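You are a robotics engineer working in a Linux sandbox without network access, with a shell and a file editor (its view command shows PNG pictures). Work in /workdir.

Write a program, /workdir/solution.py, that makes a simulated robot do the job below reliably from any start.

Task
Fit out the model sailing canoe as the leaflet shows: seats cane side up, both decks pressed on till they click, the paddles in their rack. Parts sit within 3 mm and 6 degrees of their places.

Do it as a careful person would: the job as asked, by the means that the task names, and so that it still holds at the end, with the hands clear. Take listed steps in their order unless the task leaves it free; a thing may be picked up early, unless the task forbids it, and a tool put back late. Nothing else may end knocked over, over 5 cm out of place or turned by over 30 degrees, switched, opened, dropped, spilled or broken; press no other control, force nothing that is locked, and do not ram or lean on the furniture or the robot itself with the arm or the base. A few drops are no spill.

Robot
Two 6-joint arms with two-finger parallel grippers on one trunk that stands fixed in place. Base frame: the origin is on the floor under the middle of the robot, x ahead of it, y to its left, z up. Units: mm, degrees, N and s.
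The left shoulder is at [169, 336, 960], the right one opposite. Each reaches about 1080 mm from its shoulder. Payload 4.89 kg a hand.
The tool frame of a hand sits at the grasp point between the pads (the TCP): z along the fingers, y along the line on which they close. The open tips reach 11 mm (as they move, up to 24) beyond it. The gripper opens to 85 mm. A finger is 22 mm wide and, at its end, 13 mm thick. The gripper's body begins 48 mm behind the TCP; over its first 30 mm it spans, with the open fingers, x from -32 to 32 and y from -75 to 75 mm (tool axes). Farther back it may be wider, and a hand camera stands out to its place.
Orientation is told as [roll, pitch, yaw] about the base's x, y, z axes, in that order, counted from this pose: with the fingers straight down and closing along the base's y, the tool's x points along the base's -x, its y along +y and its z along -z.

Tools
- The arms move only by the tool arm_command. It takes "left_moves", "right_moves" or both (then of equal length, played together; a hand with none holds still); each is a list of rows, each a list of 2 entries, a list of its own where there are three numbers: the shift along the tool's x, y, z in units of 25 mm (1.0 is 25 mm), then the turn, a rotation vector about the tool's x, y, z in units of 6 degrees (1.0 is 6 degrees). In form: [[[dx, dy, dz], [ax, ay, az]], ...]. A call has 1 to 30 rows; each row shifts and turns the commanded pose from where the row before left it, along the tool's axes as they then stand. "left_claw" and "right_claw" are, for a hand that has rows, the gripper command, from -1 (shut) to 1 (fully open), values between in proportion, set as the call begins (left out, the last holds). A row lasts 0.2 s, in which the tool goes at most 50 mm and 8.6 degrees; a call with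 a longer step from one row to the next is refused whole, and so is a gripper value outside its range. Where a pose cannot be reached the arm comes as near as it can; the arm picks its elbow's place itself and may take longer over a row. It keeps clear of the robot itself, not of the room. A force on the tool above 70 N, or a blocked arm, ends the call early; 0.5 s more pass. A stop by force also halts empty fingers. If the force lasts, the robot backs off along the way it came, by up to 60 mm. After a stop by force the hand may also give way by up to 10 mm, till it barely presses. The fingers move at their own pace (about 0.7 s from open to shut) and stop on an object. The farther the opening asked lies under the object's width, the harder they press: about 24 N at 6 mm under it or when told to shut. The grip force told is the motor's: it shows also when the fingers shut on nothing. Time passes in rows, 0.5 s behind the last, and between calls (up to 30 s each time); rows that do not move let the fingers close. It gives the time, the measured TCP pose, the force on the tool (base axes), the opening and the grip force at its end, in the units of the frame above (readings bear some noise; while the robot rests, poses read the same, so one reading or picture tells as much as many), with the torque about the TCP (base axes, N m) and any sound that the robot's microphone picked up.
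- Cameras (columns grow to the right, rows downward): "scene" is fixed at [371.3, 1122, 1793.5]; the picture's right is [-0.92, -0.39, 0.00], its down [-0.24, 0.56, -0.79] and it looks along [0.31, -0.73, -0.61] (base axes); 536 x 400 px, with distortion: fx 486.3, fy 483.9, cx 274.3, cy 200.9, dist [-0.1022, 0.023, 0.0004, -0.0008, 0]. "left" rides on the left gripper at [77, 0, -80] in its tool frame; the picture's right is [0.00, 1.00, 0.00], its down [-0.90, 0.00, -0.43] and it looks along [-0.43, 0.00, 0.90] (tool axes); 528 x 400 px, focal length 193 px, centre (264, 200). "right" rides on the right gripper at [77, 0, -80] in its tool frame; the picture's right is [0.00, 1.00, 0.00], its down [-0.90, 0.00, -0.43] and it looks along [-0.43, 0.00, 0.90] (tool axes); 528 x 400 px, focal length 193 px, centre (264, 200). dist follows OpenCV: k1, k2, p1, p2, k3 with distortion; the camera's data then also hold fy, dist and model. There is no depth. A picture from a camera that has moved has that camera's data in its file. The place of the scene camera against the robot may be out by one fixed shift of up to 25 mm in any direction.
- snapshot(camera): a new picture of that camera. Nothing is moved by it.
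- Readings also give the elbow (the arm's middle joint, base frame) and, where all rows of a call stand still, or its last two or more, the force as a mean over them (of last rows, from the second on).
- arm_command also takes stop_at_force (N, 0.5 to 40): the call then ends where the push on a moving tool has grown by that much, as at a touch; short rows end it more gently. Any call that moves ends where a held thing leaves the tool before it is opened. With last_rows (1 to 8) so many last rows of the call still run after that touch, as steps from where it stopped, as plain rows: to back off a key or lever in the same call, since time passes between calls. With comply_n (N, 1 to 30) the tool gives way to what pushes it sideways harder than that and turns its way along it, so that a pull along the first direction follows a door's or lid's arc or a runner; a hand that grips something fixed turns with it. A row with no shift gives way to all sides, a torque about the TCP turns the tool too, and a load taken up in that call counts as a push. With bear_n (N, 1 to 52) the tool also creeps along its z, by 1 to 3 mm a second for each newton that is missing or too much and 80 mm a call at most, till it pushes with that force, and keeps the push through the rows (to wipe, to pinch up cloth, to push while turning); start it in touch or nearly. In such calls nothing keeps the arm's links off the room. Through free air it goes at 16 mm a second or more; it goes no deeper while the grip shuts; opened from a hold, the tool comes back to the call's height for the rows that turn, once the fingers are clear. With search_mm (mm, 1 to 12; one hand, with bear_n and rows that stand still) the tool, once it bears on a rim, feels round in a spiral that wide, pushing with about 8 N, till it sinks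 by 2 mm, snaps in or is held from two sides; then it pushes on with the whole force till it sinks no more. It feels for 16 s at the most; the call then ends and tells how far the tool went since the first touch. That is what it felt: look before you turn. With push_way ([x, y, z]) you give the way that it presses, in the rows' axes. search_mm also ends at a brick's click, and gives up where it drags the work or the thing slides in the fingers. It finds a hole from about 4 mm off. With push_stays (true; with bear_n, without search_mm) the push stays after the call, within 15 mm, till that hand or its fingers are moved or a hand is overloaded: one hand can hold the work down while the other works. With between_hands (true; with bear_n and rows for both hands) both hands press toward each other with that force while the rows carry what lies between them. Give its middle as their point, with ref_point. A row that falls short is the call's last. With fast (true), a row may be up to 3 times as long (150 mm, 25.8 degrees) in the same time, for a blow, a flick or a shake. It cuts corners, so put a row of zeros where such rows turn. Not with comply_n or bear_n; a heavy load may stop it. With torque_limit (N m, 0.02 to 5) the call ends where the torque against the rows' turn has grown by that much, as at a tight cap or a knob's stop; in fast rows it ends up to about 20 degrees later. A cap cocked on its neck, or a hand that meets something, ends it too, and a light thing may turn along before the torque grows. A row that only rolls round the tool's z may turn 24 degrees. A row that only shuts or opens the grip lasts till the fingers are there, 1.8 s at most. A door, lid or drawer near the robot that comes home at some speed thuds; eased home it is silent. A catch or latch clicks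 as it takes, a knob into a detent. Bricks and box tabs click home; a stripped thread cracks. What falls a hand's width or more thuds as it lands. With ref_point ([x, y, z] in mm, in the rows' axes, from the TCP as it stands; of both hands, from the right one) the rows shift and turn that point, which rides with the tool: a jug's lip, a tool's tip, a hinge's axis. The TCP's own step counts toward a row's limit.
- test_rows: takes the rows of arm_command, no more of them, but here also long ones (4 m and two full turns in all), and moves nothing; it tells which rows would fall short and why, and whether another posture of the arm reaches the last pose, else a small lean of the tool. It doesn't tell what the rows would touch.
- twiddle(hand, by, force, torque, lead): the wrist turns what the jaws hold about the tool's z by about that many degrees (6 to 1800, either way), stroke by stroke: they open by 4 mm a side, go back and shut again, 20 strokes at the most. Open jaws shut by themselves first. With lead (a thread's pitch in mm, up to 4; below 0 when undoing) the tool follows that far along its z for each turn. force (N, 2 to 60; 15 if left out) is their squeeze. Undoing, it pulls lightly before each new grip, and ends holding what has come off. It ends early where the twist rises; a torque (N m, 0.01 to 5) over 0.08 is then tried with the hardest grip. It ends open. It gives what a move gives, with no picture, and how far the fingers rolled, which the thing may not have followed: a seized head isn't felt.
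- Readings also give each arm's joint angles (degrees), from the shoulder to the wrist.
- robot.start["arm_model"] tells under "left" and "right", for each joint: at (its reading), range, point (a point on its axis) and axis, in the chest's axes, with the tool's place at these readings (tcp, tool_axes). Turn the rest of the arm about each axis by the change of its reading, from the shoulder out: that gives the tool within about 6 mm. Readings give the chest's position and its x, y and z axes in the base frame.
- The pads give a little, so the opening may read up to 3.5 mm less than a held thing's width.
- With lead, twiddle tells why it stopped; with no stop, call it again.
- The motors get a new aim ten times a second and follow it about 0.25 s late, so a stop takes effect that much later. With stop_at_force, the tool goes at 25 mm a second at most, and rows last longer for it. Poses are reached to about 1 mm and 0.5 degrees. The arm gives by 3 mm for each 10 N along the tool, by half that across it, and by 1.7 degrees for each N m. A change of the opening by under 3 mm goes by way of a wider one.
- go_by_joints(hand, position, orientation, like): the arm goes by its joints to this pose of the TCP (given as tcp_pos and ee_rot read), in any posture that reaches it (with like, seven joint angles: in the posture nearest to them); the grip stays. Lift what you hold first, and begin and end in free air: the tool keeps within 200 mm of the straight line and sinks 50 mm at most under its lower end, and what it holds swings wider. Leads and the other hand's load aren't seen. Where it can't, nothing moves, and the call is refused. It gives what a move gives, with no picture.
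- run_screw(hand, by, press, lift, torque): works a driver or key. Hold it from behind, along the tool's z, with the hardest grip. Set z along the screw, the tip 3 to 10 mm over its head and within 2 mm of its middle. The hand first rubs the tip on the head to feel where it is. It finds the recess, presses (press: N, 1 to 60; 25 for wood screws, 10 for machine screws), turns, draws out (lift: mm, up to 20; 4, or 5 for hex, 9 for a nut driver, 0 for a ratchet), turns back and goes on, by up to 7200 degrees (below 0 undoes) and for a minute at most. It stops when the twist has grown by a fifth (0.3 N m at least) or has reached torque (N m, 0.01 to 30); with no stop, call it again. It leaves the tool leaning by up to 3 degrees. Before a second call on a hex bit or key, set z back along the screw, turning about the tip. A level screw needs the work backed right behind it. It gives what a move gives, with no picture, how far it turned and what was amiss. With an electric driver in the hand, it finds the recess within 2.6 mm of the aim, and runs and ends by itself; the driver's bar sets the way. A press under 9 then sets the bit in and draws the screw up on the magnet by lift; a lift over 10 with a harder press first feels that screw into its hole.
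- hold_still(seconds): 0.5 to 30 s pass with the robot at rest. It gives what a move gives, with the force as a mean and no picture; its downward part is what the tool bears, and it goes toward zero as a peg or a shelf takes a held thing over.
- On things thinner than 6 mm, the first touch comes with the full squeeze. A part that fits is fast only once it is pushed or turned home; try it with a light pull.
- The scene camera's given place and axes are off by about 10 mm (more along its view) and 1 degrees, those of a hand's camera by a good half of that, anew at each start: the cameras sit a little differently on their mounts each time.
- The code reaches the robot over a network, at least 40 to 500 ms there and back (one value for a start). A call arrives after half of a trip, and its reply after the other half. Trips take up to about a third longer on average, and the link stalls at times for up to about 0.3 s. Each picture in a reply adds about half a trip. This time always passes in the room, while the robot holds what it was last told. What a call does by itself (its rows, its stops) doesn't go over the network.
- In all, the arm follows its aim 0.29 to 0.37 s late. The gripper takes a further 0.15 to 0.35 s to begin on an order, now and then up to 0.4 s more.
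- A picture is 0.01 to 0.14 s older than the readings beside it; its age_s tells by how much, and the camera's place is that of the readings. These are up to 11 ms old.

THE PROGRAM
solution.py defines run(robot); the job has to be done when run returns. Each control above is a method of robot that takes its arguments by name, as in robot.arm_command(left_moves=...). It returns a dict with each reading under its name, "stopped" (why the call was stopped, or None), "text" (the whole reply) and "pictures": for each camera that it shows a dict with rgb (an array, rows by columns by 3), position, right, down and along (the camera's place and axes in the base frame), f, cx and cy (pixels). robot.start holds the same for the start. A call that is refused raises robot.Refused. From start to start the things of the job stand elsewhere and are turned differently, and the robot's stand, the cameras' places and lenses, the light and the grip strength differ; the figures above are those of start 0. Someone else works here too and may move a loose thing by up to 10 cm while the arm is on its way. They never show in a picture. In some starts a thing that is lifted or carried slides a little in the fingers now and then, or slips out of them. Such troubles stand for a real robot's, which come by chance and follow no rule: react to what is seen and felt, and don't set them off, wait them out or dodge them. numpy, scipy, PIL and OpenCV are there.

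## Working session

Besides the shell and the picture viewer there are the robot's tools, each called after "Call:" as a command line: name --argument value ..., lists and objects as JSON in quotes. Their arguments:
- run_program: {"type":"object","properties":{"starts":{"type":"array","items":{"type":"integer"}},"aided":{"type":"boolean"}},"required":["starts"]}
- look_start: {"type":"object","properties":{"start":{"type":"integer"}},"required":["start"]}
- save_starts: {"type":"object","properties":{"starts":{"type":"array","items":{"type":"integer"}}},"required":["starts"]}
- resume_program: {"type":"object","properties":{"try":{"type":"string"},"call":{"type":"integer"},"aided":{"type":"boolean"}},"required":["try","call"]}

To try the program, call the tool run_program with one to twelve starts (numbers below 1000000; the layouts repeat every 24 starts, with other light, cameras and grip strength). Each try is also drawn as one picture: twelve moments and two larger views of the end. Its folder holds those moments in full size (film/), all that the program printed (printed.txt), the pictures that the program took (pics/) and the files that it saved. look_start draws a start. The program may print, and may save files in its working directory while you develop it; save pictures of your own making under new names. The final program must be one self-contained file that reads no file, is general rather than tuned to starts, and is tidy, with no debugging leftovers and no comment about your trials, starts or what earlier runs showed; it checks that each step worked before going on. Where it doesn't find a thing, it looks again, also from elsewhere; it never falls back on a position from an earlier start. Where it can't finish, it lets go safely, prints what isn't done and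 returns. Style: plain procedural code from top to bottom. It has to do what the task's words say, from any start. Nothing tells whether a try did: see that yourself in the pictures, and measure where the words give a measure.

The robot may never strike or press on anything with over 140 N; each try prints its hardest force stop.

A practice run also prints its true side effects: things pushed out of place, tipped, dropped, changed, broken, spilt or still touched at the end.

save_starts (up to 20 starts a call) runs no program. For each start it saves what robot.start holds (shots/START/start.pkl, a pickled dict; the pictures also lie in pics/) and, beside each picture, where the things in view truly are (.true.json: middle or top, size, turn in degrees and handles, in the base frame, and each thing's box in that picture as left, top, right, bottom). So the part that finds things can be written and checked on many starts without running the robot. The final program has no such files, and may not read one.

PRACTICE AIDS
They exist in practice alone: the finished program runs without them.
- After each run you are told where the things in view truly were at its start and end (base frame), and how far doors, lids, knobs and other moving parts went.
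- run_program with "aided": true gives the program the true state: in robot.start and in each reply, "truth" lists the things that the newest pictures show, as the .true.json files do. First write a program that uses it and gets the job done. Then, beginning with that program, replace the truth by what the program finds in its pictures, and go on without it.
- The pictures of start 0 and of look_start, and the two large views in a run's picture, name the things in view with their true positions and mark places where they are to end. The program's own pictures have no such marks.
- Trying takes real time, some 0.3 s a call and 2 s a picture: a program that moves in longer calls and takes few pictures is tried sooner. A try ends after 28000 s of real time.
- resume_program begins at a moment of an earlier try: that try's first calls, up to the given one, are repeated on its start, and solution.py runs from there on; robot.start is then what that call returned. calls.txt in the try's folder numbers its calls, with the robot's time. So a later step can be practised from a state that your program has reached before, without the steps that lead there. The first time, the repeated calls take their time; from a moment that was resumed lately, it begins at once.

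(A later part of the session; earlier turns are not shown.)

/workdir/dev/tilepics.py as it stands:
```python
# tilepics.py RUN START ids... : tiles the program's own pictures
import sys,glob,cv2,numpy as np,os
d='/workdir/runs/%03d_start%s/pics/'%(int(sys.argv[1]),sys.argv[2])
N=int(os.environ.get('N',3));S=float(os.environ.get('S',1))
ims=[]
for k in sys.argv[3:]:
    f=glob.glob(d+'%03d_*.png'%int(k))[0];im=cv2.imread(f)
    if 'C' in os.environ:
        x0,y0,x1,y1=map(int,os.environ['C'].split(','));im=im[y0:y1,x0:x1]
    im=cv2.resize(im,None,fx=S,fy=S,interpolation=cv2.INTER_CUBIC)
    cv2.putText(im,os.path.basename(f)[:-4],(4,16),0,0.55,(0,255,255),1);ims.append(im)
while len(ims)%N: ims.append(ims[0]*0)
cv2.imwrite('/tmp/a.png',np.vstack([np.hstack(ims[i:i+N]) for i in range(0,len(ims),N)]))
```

View /tmp/a.png

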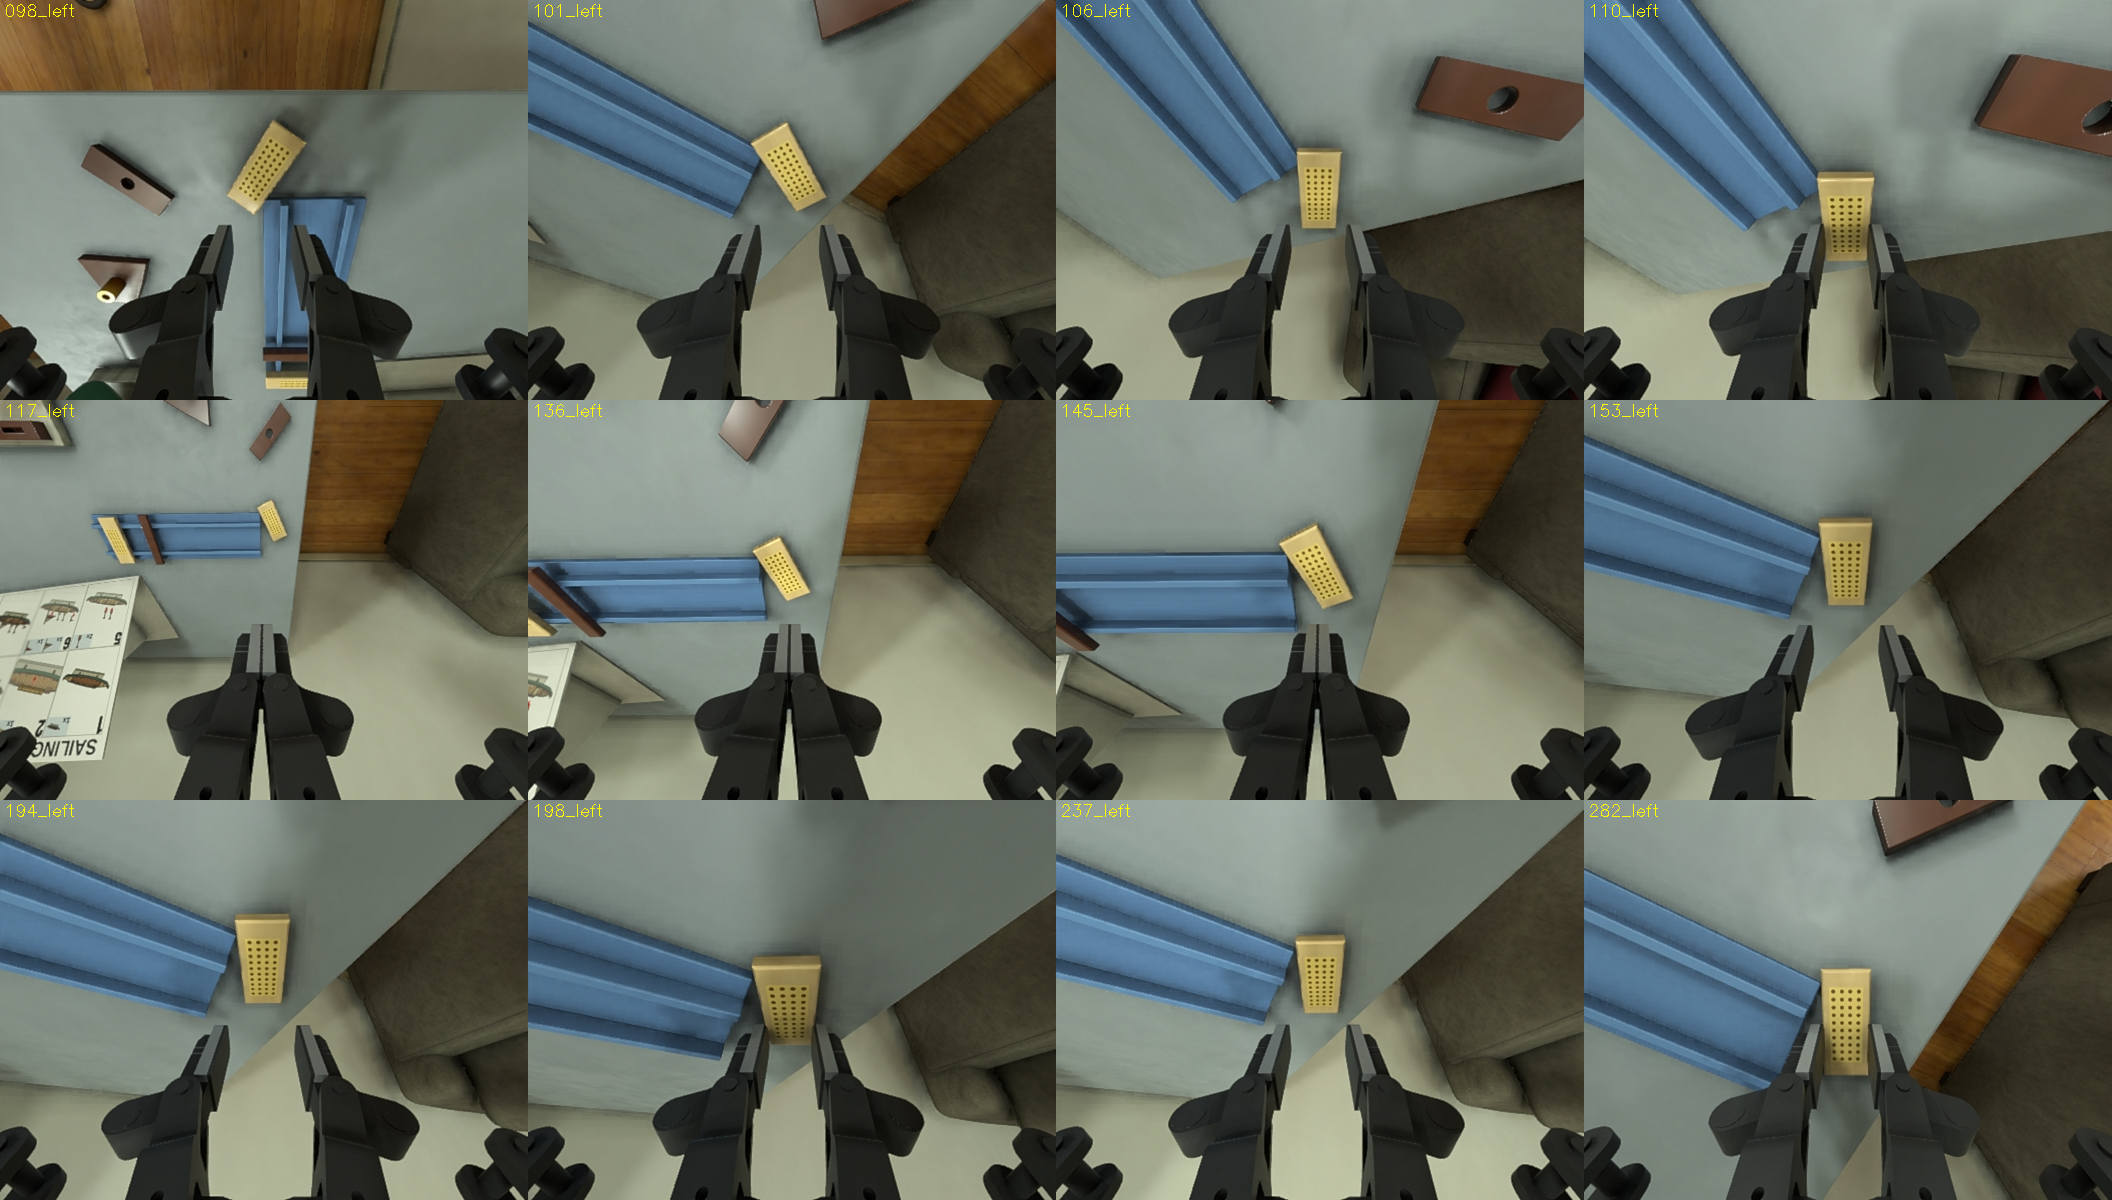

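```bash
cd /workdir; sed -n 1360,1500p solution.py; sed -n 1615,1630p solution.py; sed -n 1718,2025p solution.py
```

```text
# How far a part may be rolled or stood on end as it is let go: so that it falls flat with its top up, or any other way.
FLAT = [(0, 0, 0)]
RIGHTING = FLAT + [(side * x, side * y, 0) for x, y in ((30, 0), (0, 30), (50, 0), (0, 50), (0, 70)) for side in (1, -1)]
ANYHOW = [(180, 0, 0)] + [(side * x, side * y, 0) for x, y in ((135, 0), (0, 135), (100, 0), (0, 100)) for side in (1, -1)]


def box_handles(up, middle, size, closings):
    """Handles on a box whose thickness is along z, from each face that looks up, closing along one of the given axes."""
    found, axes = [], np.eye(3)
    for top, closing, side in itertools.product(range(3), closings, (1, -1)):
        if top != closing and abs(up[top]) > 0.55 and size[closing] < 80:
            frame = frame_of(middle, side * axes[closing], np.sign(up[top]) * axes[top]) @ shift(z=size[top] / 2 - size[2])
            reach = min(size[3 - top - closing] / 2 - 9, 52)
            places = np.linspace(-reach, reach, 9) if reach > 10 else (-5, 0, 5)
            found.append((frame, size[closing], places, (-1.5, 1.3, 2.6, 4.0), 2 * (size[closing] > 30) + (top != 2)))
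    return found


def edge_handles(up, corners):
    """Handles across the long edges of a plank that lies rolled on one of them."""
    top = unit(up * (0, 1, 1))
    across, reach = np.cross(top, (1, 0, 0)), corners[:, 0].max() - 9
    return [(frame_of(top * (corners @ top).min(), side * across, top), np.ptp(corners @ across).round(1), np.linspace(-reach, reach, 9), (1.3, 4.0), 3)
            for side in (-1, 1) if np.abs(top).max() < 0.99 and abs(up[0]) < 0.85]


def stick_handles(up, along, width, cost):
    """Handles across something round that lies on its side, at a place along its z."""
    top = unit(up * (1, 1, 0))
    return [(frame_of((0, 0, along) - top * min(width / 2, 4), side * np.cross(top, (0, 0, 1)), top), width, (-3, 0, 3), (1.3,), cost)
            for side in (-1, 1) if abs(up[2]) < 0.85]


def handles(world, name, up, askew):
    """Where a part can be taken when up, in its own axes, is upward: frames that close along y with the hand toward z,
    each with the part's width, the places along x and heights that the finger tips may have, and what it costs to use it."""
    if name in PLANKS:
        corners = world["shapes"][name]["corners"]
        return box_handles(up, (0, 0, 0), np.ptp(corners, axis=0), (0, 1, 2)) + edge_handles(up, corners) * askew
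    if name in DECKS:
        return ([(shift(z=10) @ turn("z", angle), 15.7, (0,), (0,), 0.3 * (angle % 90 > 0)) for angle in range(0, 360, 15)]
                + stick_handles(up, 21, 15.7, 1) + (box_handles(up, (2, 0, 4), (56, 44.6, 7.7), (0, 2)) if up[2] < 0.7 else []))
    if name in PADDLES:
        lying = box_handles(up * (1, 1, 0), (0, 0, 125.5), (18, 8, 8), (0, 1)) + stick_handles(up, 100, 6, 3) + stick_handles(up, 78, 6, 4)
        return lying + [(shift(z=117) @ turn("z", angle), width, (0,), (0, 4), cost)
                        for width, angles, cost in ((8, (0, 180), 0), (18, (90, 270), 2)) for angle in angles]
    width, top, others = (8, 171, (179, 45, 15)) if name == "mast" else (6, 62.5, (68, 27, 10))
    # A pole is best held with its cloth to the side, where the hand's camera sees it and it hides nothing.
    return ([handle for cost, along in enumerate(others, 1) for handle in stick_handles(up, along, width, cost)]
            + [(shift(z=top) @ turn("z", angle), width, (0,), (0,), abs(np.cos(np.radians(angle)))) for angle in range(0, 360, 15)])


def grips_of(world, name, start, askew):
    """All grips on a part that lies at start, with the pads flat on it or askew: the tool's poses in the part's frame,
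    and rows of width, opening and cost."""
    poses, rows = [], []
    for frame, width, places, heights, cost in handles(world, name, start[2, :3], askew):
        for pitch, roll, play in itertools.product(PITCHES, (0, -4, 4, -8, 8) if askew else (0,), (12, 6)):
            opening, tip = min(width + play, 85), finger_tip(width)
            tool = turn("x", roll) @ turn("y", pitch) @ FINGERS_DOWN
            anchor = moved(tool, (11 * np.clip(-pitch / 45, -1, 1), 0, tip))
            bottom = moved(tool, box((-11, 11), (-opening / 2 - 7, opening / 2 + 7), (tip, tip)))[:, 2].min()
            higher_tip = (opening / 2 + 7 + width / 2) * np.sin(np.radians(abs(roll)))
            for place, height in itertools.product(places, [height for height in heights if height + higher_tip < 6.5]):
                poses.append(frame @ shift(place - anchor[0], -anchor[1], height - bottom) @ tool)
                rows.append((width, opening, cost + (pitch / 36) ** 2 + abs(roll) / 4 + abs(place) / 25
                             + max(height, 0) ** 2 / 8 + (play < 12) - 0.2 * (height < 0)))
    return np.array(poses), np.array(rows)


def crowding(pose, width, opening, scene):
    """What it costs that the hand comes near the obstacles, at a grip and on the way down to it."""
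    room, (x, y, _) = 8.0, np.float32(moved(pose, (0, 0, -90)))
    near = [scene[0][:, (scene[0][0] - x) ** 2 + (scene[0][1] - y) ** 2 < 145 ** 2]]
    for where, gap in ((pose, opening), (pose, width), (rising(pose, HOVER / 2), opening), (rising(pose, HOVER), opening)):
        room = hand_room(where, gap, near, room=room)
        if room < 0.9:
            return np.inf
    return 4 / room - 0.5


def rising(poses, rise):
    """Tool poses moved upward, but so that the pads stay in their planes."""
    closing = poses[..., :3, 1]
    way = (0, 0, 1) - closing * closing[..., 2:]
    result = poses.copy()
    result[..., :3, 3] += rise * way / np.maximum(way[..., 2:], 0.1)
    return result


def choose_grip(world, name, start, goals, depth, askew=False):
    """The best way to take a part from start to one of the goals, where it sinks in by depth; None if there is none."""
    start = shift(z=max(world["table"] - bottom_of(world["shapes"][name], start), 0)) @ start
    grips, rows = grips_of(world, name, start, askew)
    coarse, fine = obstacles(world, [name]), obstacles(world, [name], "cloud")
    itself = obstacles_of(moved(start, world["shapes"][name]["cloud"]))
    picks, gaps, options = start @ grips, np.unique(rows[:, :2], axis=0), []

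    @functools.lru_cache(maxsize=None)
    def cost_at_start(index):
        width, opening, _ = rows[index]
        if hand_room(picks[index], opening, itself, room=1.0) < 0.9:
            return np.inf
        return crowding(picks[index], width, opening, fine)

    def further_cost(choice):
        hand, index, goal = choice
        width, opening, _ = rows[index]
        if cost_at_start(index) == np.inf:
            return np.inf
        poses = np.array([picks[index], goal @ grips[index]])
        if arm_room(world, hand, np.vstack([poses, rising(poses, HOVER)]), coarse).min() < 8:
            return np.inf
        return cost_at_start(index) + crowding(poses[1], width, min(width + 8, opening), fine)

    def over_table(poses, indices):
        heights = np.zeros(len(poses))
        for width, opening in gaps:
            same = (rows[indices, :2] == (width, opening)).all(1)
            heights[same] = np.minimum(lowest(poses[same], width), lowest(poses[same], opening))
        return heights - world["table"]

    misses = sum((np.linalg.norm(picks[:, :3, 3] - miss[:3, 3], axis=1) < 10) * (np.abs(picks[:, :3, 1] @ miss[:3, 1]) > 0.9)
                 for miss in world["missed"])
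    for hand in SIDES:
        taking = rows[:, 2] + 3 * misses ** 4 + (strain(world, hand, picks) + strain(world, hand, rising(picks, HOVER))) / 2
        usable = np.flatnonzero(np.isfinite(taking) & (over_table(picks, slice(None)) > 0.7))
        for goal in goals if len(usable) else []:
            places = goal @ grips[usable]
            # What stands up beyond the fingers when it is let go on the table topples into the hand and may catch there.
            overhang = np.maximum(moved(goal, world["shapes"][name]["corners"])[:, 2].max() - places[:, 2, 3] - 8, 0) * (depth == 0)
            costs = (taking[usable] + (strain(world, hand, places) + strain(world, hand, shift(z=depth + 25) @ places)) / 2 + overhang ** 2 / 8
                     + np.maximum(1 - over_table(places, usable), 0) / 3 + 5 * (1 - goal[2, 2]) * (name not in IN_BLOCK))
            options += [(cost, (hand, index, goal)) for cost, index in zip(costs, usable) if cost < MOST_COST]
    choice, cost = cheapest(options, further_cost)
    return choice and {"hand": choice[0], "grip": grips[choice[1]], "width": rows[choice[1], 0],
                       "opening": rows[choice[1], 1], "goal": choice[2], "cost": cost}


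def plan_fitting(world, name, start):
    """A way to take a part to its place. A pole that lies is first stood there with its cloth any way round."""
SLIDING = np.array([1, 0, 1, 0, 0, 0])
ALONG_PADS = np.array([1, 0, 1, 0, 1, 0])


def still_held(world):
    """Whether the fingers still close on the part; if not, it counts as fallen and the hand rises clear of it."""
    held = world["held"]
    if held and gap_of(world, held["hand"]) < held["width"] - 2.5:
        tool, world["held"] = tool_of(world, held["hand"]), None
        world["fallen"][held["name"]] = tool @ held["pose"]
        world["poses"].pop(held["name"], None)
        go(world, held["hand"], shift(z=70) @ tool)
    return world["held"] is not None


def pads_of(world, view):
HEAVIEST_PART = 0.7


def let_go(world):
    """Opens the fingers a little and lifts them off the part."""
    held, world["held"] = world["held"], None
    tool = tool_of(world, held["hand"])
    pose = world["poses"][held["name"]] = tool @ held["pose"]
    if held["name"] in world["fallen"] or pose[2, 2] < 0.9:
        world["fallen"][held["name"]] = pose
    command(world, held["hand"], [STILL] * 4, held["opening"])
    glide(world, held["hand"], rising(tool, HOVER), 4)


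def lower(world, target):
    """Lowers the held part till it touches or the tool is at the target, and lets go."""
    if still_held(world):
        glide(world, world["held"]["hand"], target, 2.5, stop_at_force=3)
    if still_held(world):
        let_go(world)


def set_down(world, goal):
    """Lays the held part at a pose on the table, or as near to it as the fingers allow. Returns whether the hand is free."""
    held = world["held"]
    target = goal @ inverse(held["pose"])
    target[2, 3] += max(0, world["table"] + 1 - lowest(target[None], held["width"], load_of(world, held["hand"]))[0])
    if (np.isfinite(strain(world, held["hand"], target[None])[0] + crowding(target, held["width"], held["opening"], obstacles(world, [held["name"]])))
            and travel(world, held["hand"], rising(target, HOVER))):
        lower(world, target)
    return not still_held(world)


def put_aside(world):
    """Frees the hand, if it still holds a part: that goes to a free spot, or else back where it came from."""
    if still_held(world):
        name = world["held"]["name"]
        spots = free_spots(world, name)
        goals = [tipped(world, name, spot, tilt) for tilt in RIGHTING + ANYHOW for spot in spots]
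        any(set_down(world, goal) for goal in goals + [world["held"]["from"]])


def seems_moved(world, name, view):
    """Whether a last look at a part shows it to be no longer where it was; not so if it has been found there again."""
    pose, evidence = world["poses"][name], evidence_for(world, name, [view])
    if apart(pose, world["doubted"])[0] < 2:
        return False
    here = refined(world, name, pose, [view], evidence, SLIGHTLY)
    seeds = scattered(world, np.tile(pose, (400, 1, 1)), np.array([10, 10, 0, 0, 0, 6]))
    other = search(world, name, seeds, [view], evidence, np.array([2, 2, 0.1, 0.1, 0.1, 2]), keep=(4, 2))
    return merit(here) < 0.6 or merit(other) > merit(here) + 0.15 and apart(other[0], pose)[0] > 3


def take(world, name, plan, views):
    """Grips a part as planned and lifts it. Returns whether it is well held."""
    hand = plan["hand"]
    if not travel(world, hand, rising(world["poses"][name] @ plan["grip"], HOVER), plan["opening"]):
        world["missed"].append(world["poses"][name] @ plan["grip"])
        return False
    view = look(world, hand)
    if seems_moved(world, name, view):
        world["doubted"] = world["poses"][name]
        return False
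    pose = world["poses"][name] = fit_edges(world, name, world["poses"][name], [*views, view], SLIGHTLY, reaches=(3, 2, 2))[0]
    target = pose @ plan["grip"]
    target[2, 3] += max(0, world["table"] + 1 - lowest(target[None], plan["width"])[0])
    glide(world, hand, rising(target, HOVER - 8))
    if glide(world, hand, target, 3, stop_at_force=4):
        if name in IN_BLOCK and lowest(target[None], plan["width"])[0] < world["table"] + 2.5:
            bear_down(world, hand, 2, target[2, 3] - 2)
        left_over = difference(inverse(tool_of(world, hand)) @ target, np.eye(4)) * ALONG_PADS
        command(world, hand, [STILL] * 4, 0)
        if abs(gap_of(world, hand) - plan["width"]) < 2.5:
            world["held"] = {"name": name, "hand": hand, "pose": nudged(np.eye(4), left_over) @ inverse(target) @ pose,
                             "width": plan["width"], "opening": min(plan["width"] + 8, plan["opening"]), "from": pose, "clicked": False}
            return lift(world, target)
        command(world, hand, [STILL] * 4, plan["opening"])
    world["missed"].append(target)
    glide(world, hand, rising(target, HOVER))
    return False


def lift(world, grip):
    """Lifts the part that has just been gripped, or lets it be if it sticks or brings more along. Returns whether it is well held."""
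    held = world["held"]
    hand, name, start = held["hand"], held["name"], held["from"]
    world["put in"].discard(name)
    note_marks(world, look(world, hand))
    if name in IN_BLOCK and start[2, 2] > 0.99:
        # A part that leans in its hole binds there.
        grip = levelled(start, (0, 0, 8)) @ inverse(start) @ grip
        glide(world, hand, grip, 1.5, stop_at_force=3)
    free = still_held(world) and glide(world, hand, rising(grip, max(HOVER, PLACES[name][1] + 8)), 4, stop_at_force=10)
    if not free or name in IN_BLOCK and weight_on(world, hand) > HEAVIEST_PART:
        lower(world, grip)
    return still_held(world) and measure_grip(world, JUST_TAKEN) is not None


def aim(world, place):
    """Looks at the held part and at the hull. Returns the part's goal, or None if the part can't be made out."""
    view = measure_grip(world, CARRIED)
    if view is None:
        return None
    hull, met = fit_edges(world, "hull", world["poses"]["hull"], [view], [0.4, 0.4, 0.15, 0.03, 0.03, 0.1])
    if met < 0.55:
        return None
    if apart(hull, world["poses"]["hull"])[0] > 1.5:
        move_hull(world, hull)
    return hull @ place


def feel_length(world, goal):
    """A tall part that bears while its foot should still be over the rim of its place has slid down by that much."""
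    if still_held(world) and world["held"]["name"] in IN_BLOCK:
        held, tool = world["held"], tool_of(world, world["held"]["hand"])
        slid = (tool @ held["pose"])[2, 3] - goal[2, 3] - PLACES[held["name"]][1]
        if 1.5 < slid < 12:
            held["pose"] = inverse(tool) @ shift(z=-slid) @ tool @ held["pose"]
            note_marks(world, look(world, held["hand"]))


def press_home(world, goal):
    """Lowers the held part till it bears; feels a plank into its place, presses a deck till it clicks. Returns whether it went home."""
    held = world["held"]
    hand, name, seat = held["hand"], held["name"], (goal @ inverse(held["pose"]))[2, 3]
    bear_down(world, hand, 3, seat + 0.8)
    if name in PLANKS and still_held(world) and tool_of(world, hand)[2, 3] > seat + 2.5:
        command(world, hand, [STILL] * 5, bear_n=4, search_mm=2, push_way=downward(world, hand))
        bear_down(world, hand, 3, seat + 0.8)
    if not still_held(world):
        return False
    if name in DECKS:
        for force in (6, 14):
            if not held["clicked"] and tool_of(world, hand)[2, 3] < seat + 3:
                bear_down(world, hand, force, seat)
                bear_down(world, hand, 2, seat)
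        return still_held(world) and held["clicked"]
    pose, share = follow_marks(world, look(world, hand))
    step = difference(pose, goal)
    if name in IN_BLOCK:
        feel_length(world, goal)
        return tool_of(world, hand)[2, 3] < seat + 6.5 and np.linalg.norm(step[3:5]) < 8
    return share > 0.2 and -8 < step[2] < 1.6 and np.linalg.norm(step[3:]) < 3


def hover(world, place, offset):
    """Brings the held part, by sight, to just over its place in the hull. Returns its goal, or None if that fails."""
    held = world["held"]
    depth, across = PLACES[held["name"]][1], tool_of(world, held["hand"])[:3, 1]
    for height in (depth + 4, depth + 2.5):
        goal = aim(world, place) if still_held(world) else None
        if goal is None:
            return None
        over = shift(*offset @ np.array([np.cross(across, (0, 0, 1)), across])[:, :2], height) @ goal @ inverse(held["pose"])
        if not glide(world, held["hand"], over, stop_at_force=4):
            feel_length(world, goal)
            return None
    settle(world, held["hand"], over, held["pose"][:3, 3])
    return goal if still_held(world) else None


def insert(world, goal):
    """Carries the held part to its place and sets it in. Returns whether it went home."""
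    held, mishaps = world["held"], 0
    hand, name, depth = held["hand"], held["name"], PLACES[held["name"]][1]
    place = inverse(world["poses"]["hull"]) @ goal
    for offset in FEELING_ROUND:
        above = shift(z=depth + 22) @ world["poses"]["hull"] @ place @ inverse(held["pose"])
        if not travel(world, hand, above):
            break
        goal = hover(world, place, offset)
        if goal is not None and press_home(world, goal):
            if name in POLES:
                glide(world, hand, leaning(name, goal, (0, LEANS[name])) @ world["commanded"][hand], 1.5, stop_at_force=3)
            if not still_held(world):
                break
            world["put in"].add(name)
            world["fallen"].pop(name, None)
            let_go(world)
            return True
        if still_held(world):
            glide(world, hand, shift(z=max(above[2, 3] - tool_of(world, hand)[2, 3], 1)) @ world["commanded"][hand], 3, stop_at_force=10)
        mishaps += goal is None
        if not still_held(world) or mishaps > 3:
            break
        if goal is None and mishaps == 2:
            survey(world)
    return False


# ---------------------------------------------------------------- the job

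def drag(world, name):
    """Draws a part that can't be gripped toward more room, with the shut finger tips pressed on it. Returns whether that was done."""
    plan = plan_dragging(world, name)
    if not (plan and travel(world, plan["hand"], shift(z=HOVER) @ plan["touch"], 0)):
        return False
    hand = plan["hand"]
    glide(world, hand, shift(z=4) @ plan["touch"], 3, stop_at_force=2)
    bear_down(world, hand, 3, plan["touch"][2, 3] - 6)
    glide(world, hand, shift(*plan["way"]) @ world["commanded"][hand], 2, bear_n=4, push_way=downward(world, hand))
    world["poses"][name] = world["fallen"][name] = shift(*plan["way"]) @ world["poses"][name]
    return glide(world, hand, shift(z=HOVER) @ world["commanded"][hand], 4)


def move_part(world, name, views):
    """Takes a part to its place; if it can't be gripped well, it or what lies on it goes to a freer spot. Returns whether that worked."""
    part = lying_on(world, name) or name
    if part == name:
        plan = plan_fitting(world, name, world["poses"][name])
        if plan:
            return take(world, name, plan, views) and insert(world, plan["goal"])
    else:
        views = locate(world, part)
        if lying_on(world, name) != part:
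            return True
    plan = views and plan_shifting(world, part)
    if plan:
        return take(world, part, plan, views) and set_down(world, plan["goal"])
    return views and drag(world, part)


def lean_of(world, name, pose):
    """The angle by which a paddle at that pose leans across its slot."""
    return np.degrees(pose[:3, 2] @ nearest_goal(world, name)[:3, 1])


def stand_upright(world, name):
    """A paddle that leans in its slot is pushed on till its foot is at the other wall, and then tipped back to rest on that one.

    Returns whether it had to be touched.
    """
    goal, lean = nearest_goal(world, name), lean_of(world, name, world["poses"][name])
    plan = abs(lean) > 1.6 and plan_fitting(world, name, goal)
    if not (plan and plan["width"] < 10 and travel(world, plan["hand"], rising(goal @ plan["grip"], HOVER), plan["width"] + 24)):
        return False
    hand, target = plan["hand"], goal @ plan["grip"]
    if glide(world, hand, target, 3, stop_at_force=2):
        for push in (12 + 5.5, -12 - 1.5, 0):
            glide(world, hand, shift(*goal[:3, 1] * np.sign(lean) * push) @ target, 1, stop_at_force=1.5)
    glide(world, hand, rising(target, HOVER), 4)
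    world["poses"][name] = goal
    return True


def fit_part(world, name):
    """Works on a part till it is seen to sit in its place. Returns whether it does."""
    touches = 0
    for _ in range(12):
        views = not world["held"] and locate(world, name)
        if views and in_place(world, name, world["poses"][name]):
            if name in PADDLES and touches < 2 and stand_upright(world, name):
                touches += 1
                continue
            world["fitted"].append(name)
            return True
        if not views or HELD_IN_BY.get(name) in world["fitted"]:
            break
        if not move_part(world, name, views):
            put_aside(world)
            if world["held"]:
                break
            survey(world)
    return False


def fit_and_check(world, names, most_lean):
    """Fits parts in their order, then looks the canoe over and sees again to whatever seems out of place or leans too far in the rack.

    Returns whether the parts went in.
    """
    if not all(fit_part(world, name) for name in names):
        return False
    views, amiss = close_views(world, "hull") or overview(world), []
    for name in world["fitted"]:
        pose, met, _ = find_seated(world, name, views)
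        if met < 0.3 or not in_place(world, name, pose) or name in PADDLES and abs(lean_of(world, name, pose)) > most_lean:
            amiss.append(name)
    world["fitted"] = [name for name in world["fitted"] if name not in amiss]
    for name in amiss:
        fit_part(world, name)
    return True


def withdraw(world):
    """Lets go of whatever is still held, on what lies below it, and takes both hands away."""
    put_aside(world)
    if world["held"]:
        tool = tool_of(world, world["held"]["hand"])
        lower(world, shift(z=world["table"] - lowest(tool[None], world["held"]["width"], load_of(world, world["held"]["hand"]))[0]) @ tool)
    for hand in SIDES:
        go(world, hand, parking(hand))


def run(robot):
    world = {"robot": robot, "reading": robot.start, "chest": np.array(robot.start["chest position"]), "table": TABLE_HEIGHT,
             "random": np.random.default_rng(0), "shapes": build_shapes(), "mount": {hand: np.eye(4) for hand in SIDES},
             "poses": {}, "held": None, "doubted": np.eye(4), "missed": [], "fallen": {}, "put in": set(), "fitted": []}
    world["commanded"] = {hand: tool_of(world, hand) for hand in SIDES}
    try:
        survey(world)
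        if "hull" in world["poses"] and fit_and_check(world, [name for name in PLACES if name not in POLES], 2.0):
            fit_and_check(world, POLES, 2.6)
    except robot.Refused as refusal:
        print("A call was refused:", refusal)
    withdraw(world)
    missing = [name for name in PLACES if name not in world["fitted"]]
    print("Not fitted: " + ", ".join(missing) if missing else "The canoe is fitted out.")
```

```bash
cd /workdir; N=3 S=2.5 C=144,90,384,290 python3 dev/tilepics.py 37 157 106 110 153 194 198 237 278 282 284; cat build.sh; ls src; sed -n 1,16p solution.py; sed -n 336,406p solution.py
```

```text
#!/bin/sh
cd /workdir
cat src/[a-y]_*.py > solution.py
[ "$1" = dev ] && cat dev/wrap.py >> solution.py
[ -n "$2" ] && cat "$2" >> solution.py
python3 -m py_compile solution.py && wc -l solution.py
a_geometry.py
b_models.py
c_vision.py
d_arms.py
e_finding.py
f_planning.py
g_job.py
"""Fits out the model sailing canoe, in the order of its leaflet.

Every thing on the table has a small model made of convex solids. The hand cameras find each
model by its colours and then fit its edges; a planner picks grips and paths that the arms can
reach and that touch nothing. Lengths are in mm, angles in degrees, poses are 4 x 4 matrices.
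"""
import functools
import itertools
import re

import cv2
import numpy as np
from scipy.spatial import ConvexHull, cKDTree
from scipy.spatial.transform import Rotation


def build_shapes():
    paddle = paddle_model()
    return {"hull": hull_model(), "rest": rest_model(), "block": block_model(), "leaflet": leaflet_model(),
            "floor board": plank_model(149.6, 25.7, 9, "tan", 0.6, (-55, 55), 3.15),
            "short seat": plank_model(62.7, 25.9, 8, "tan", 1.3), "long seat": plank_model(79, 25.9, 8, "tan", 1.3),
            "yoke": plank_model(85.7, 14, 8, "brown", 1.5), "mast thwart": plank_model(61, 20, 8, "brown", 1.2, (0,), 5.2),
            "bow deck": deck_model(7.5), "stern deck": deck_model(8.0),
            "fore paddle": paddle, "aft paddle": paddle, "mast": mast_model(), "pennant": pennant_model()}


# How the tall parts stand in their block.
IN_BLOCK = {"mast": shift(-45, 0, 6) @ turn("z", 180) @ turn("y", 3.6),
            "fore paddle": shift(0, 0, 6) @ turn("z", 90) @ turn("x", -2),
            "aft paddle": shift(41, 0, 6) @ turn("z", 90) @ turn("x", -2),
            "pennant": shift(85.5, 0, 6) @ turn("y", 2.3)}


# Each part in the leaflet's order: its pose in the hull, and how far it sinks in.
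PLACES = {"floor board": (shift(0, 0, 44) @ turn("z", 90), 10.5),
          "short seat": (shift(0, 112, 73), 5.0),
          "yoke": (shift(0, 0, 73), 5.0),
          "long seat": (shift(0, -58, 73), 5.0),
          "mast thwart": (shift(0, -118, 73), 5.0),
          "bow deck": (shift(0, -177, GUNWALE) @ turn("z", -90), 4.5),
          "stern deck": (shift(0, 177, GUNWALE) @ turn("z", 90), 4.5),
          "aft paddle": (shift(82, 112, 20.5) @ turn("z", 90), 15.0),
          "fore paddle": (shift(82, 48, 20.5) @ turn("z", 90), 15.0),
          "mast": (shift(0, -118, 40) @ turn("z", 90), 37.0),
          "pennant": (shift(0, 177, 83) @ turn("z", 90), 15.0)}
# How far a pole leans toward its cloth when it stands in its place, and which later part holds an earlier one in.
LEANS = {"mast": 2.4, "pennant": 1.5}
HELD_IN_BY = {"floor board": "yoke", "mast thwart": "mast", "stern deck": "pennant"}
SEATS = ["long seat", "short seat"]
PLANKS = ["floor board", *SEATS, "yoke", "mast thwart"]
DECKS = ["bow deck", "stern deck"]
PADDLES = ["fore paddle", "aft paddle"]
POLES = ["mast", "pennant"]

# ---------------------------------------------------------------- pictures

# Paint, then mean and spread of lightness, red over green and green over blue: logarithms, against the table.
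PALETTE = [
    ("table", (-0.1, 0.0, 0.0), (0.25, 0.018, 0.028)),
    ("tan", (0.12, 0.17, 0.42), (0.14, 0.035, 0.1)),
    ("tan", (-0.15, 0.14, 0.28), (0.26, 0.04, 0.08)),
    ("tan", (0.2, 0.08, 0.42), (0.14, 0.04, 0.1)),
    ("tan", (0.0, 0.18, 0.6), (0.15, 0.04, 0.12)),
    ("brown", (-1.35, 0.3, 0.12), (0.3, 0.14, 0.14)),
    ("brown", (-0.85, 0.41, 0.24), (0.22, 0.06, 0.06)),
    ("brown", (-0.6, 0.27, 0.09), (0.22, 0.06, 0.045)),
    ("brown", (-0.15, 0.13, 0.02), (0.22, 0.04, 0.025)),
    ("brass", (-0.3, 0.24, 0.85), (0.35, 0.08, 0.2)),
    ("brass", (-1.5, 0.53, 1.0), (0.3, 0.08, 0.3)),
    ("blue", (-0.38, -0.21, -0.25), (0.28, 0.045, 0.045)),
    ("ash", (-0.45, 0.3, 0.42), (0.28, 0.055, 0.13)),
    ("cedar", (-0.15, 0.37, 0.47), (0.17, 0.06, 0.13)),
    ("cedar", (-0.63, 0.52, 0.65), (0.27, 0.08, 0.15)),
    ("white", (0.3, 0.05, 0.05), (0.1, 0.02, 0.035)),
    ("white", (0.1, 0.07, 0.11), (0.18, 0.02, 0.035)),
    ("red", (-0.75, 0.9, 0.1), (0.22, 0.2, 0.1)),
    ("dark", (-1.9, 0.15, 0.05), (0.4, 0.2, 0.2)),
]
# In the shade of the hull, things take on its colour.
SHADED = [
    ("tan", (-0.4, 0.27, 0.4), (0.25, 0.035, 0.06)),
    ("white", (-0.4, 0.27, 0.4), (0.25, 0.035, 0.06)),
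    ("brown", (-1.05, 0.55, 0.38), (0.16, 0.05, 0.1)),
    ("brown", (-1.3, 0.6, 0.6), (0.16, 0.05, 0.1)),
    ("cedar", (-0.85, 0.34, 0.33), (0.35, 0.06, 0.12)),
]
```

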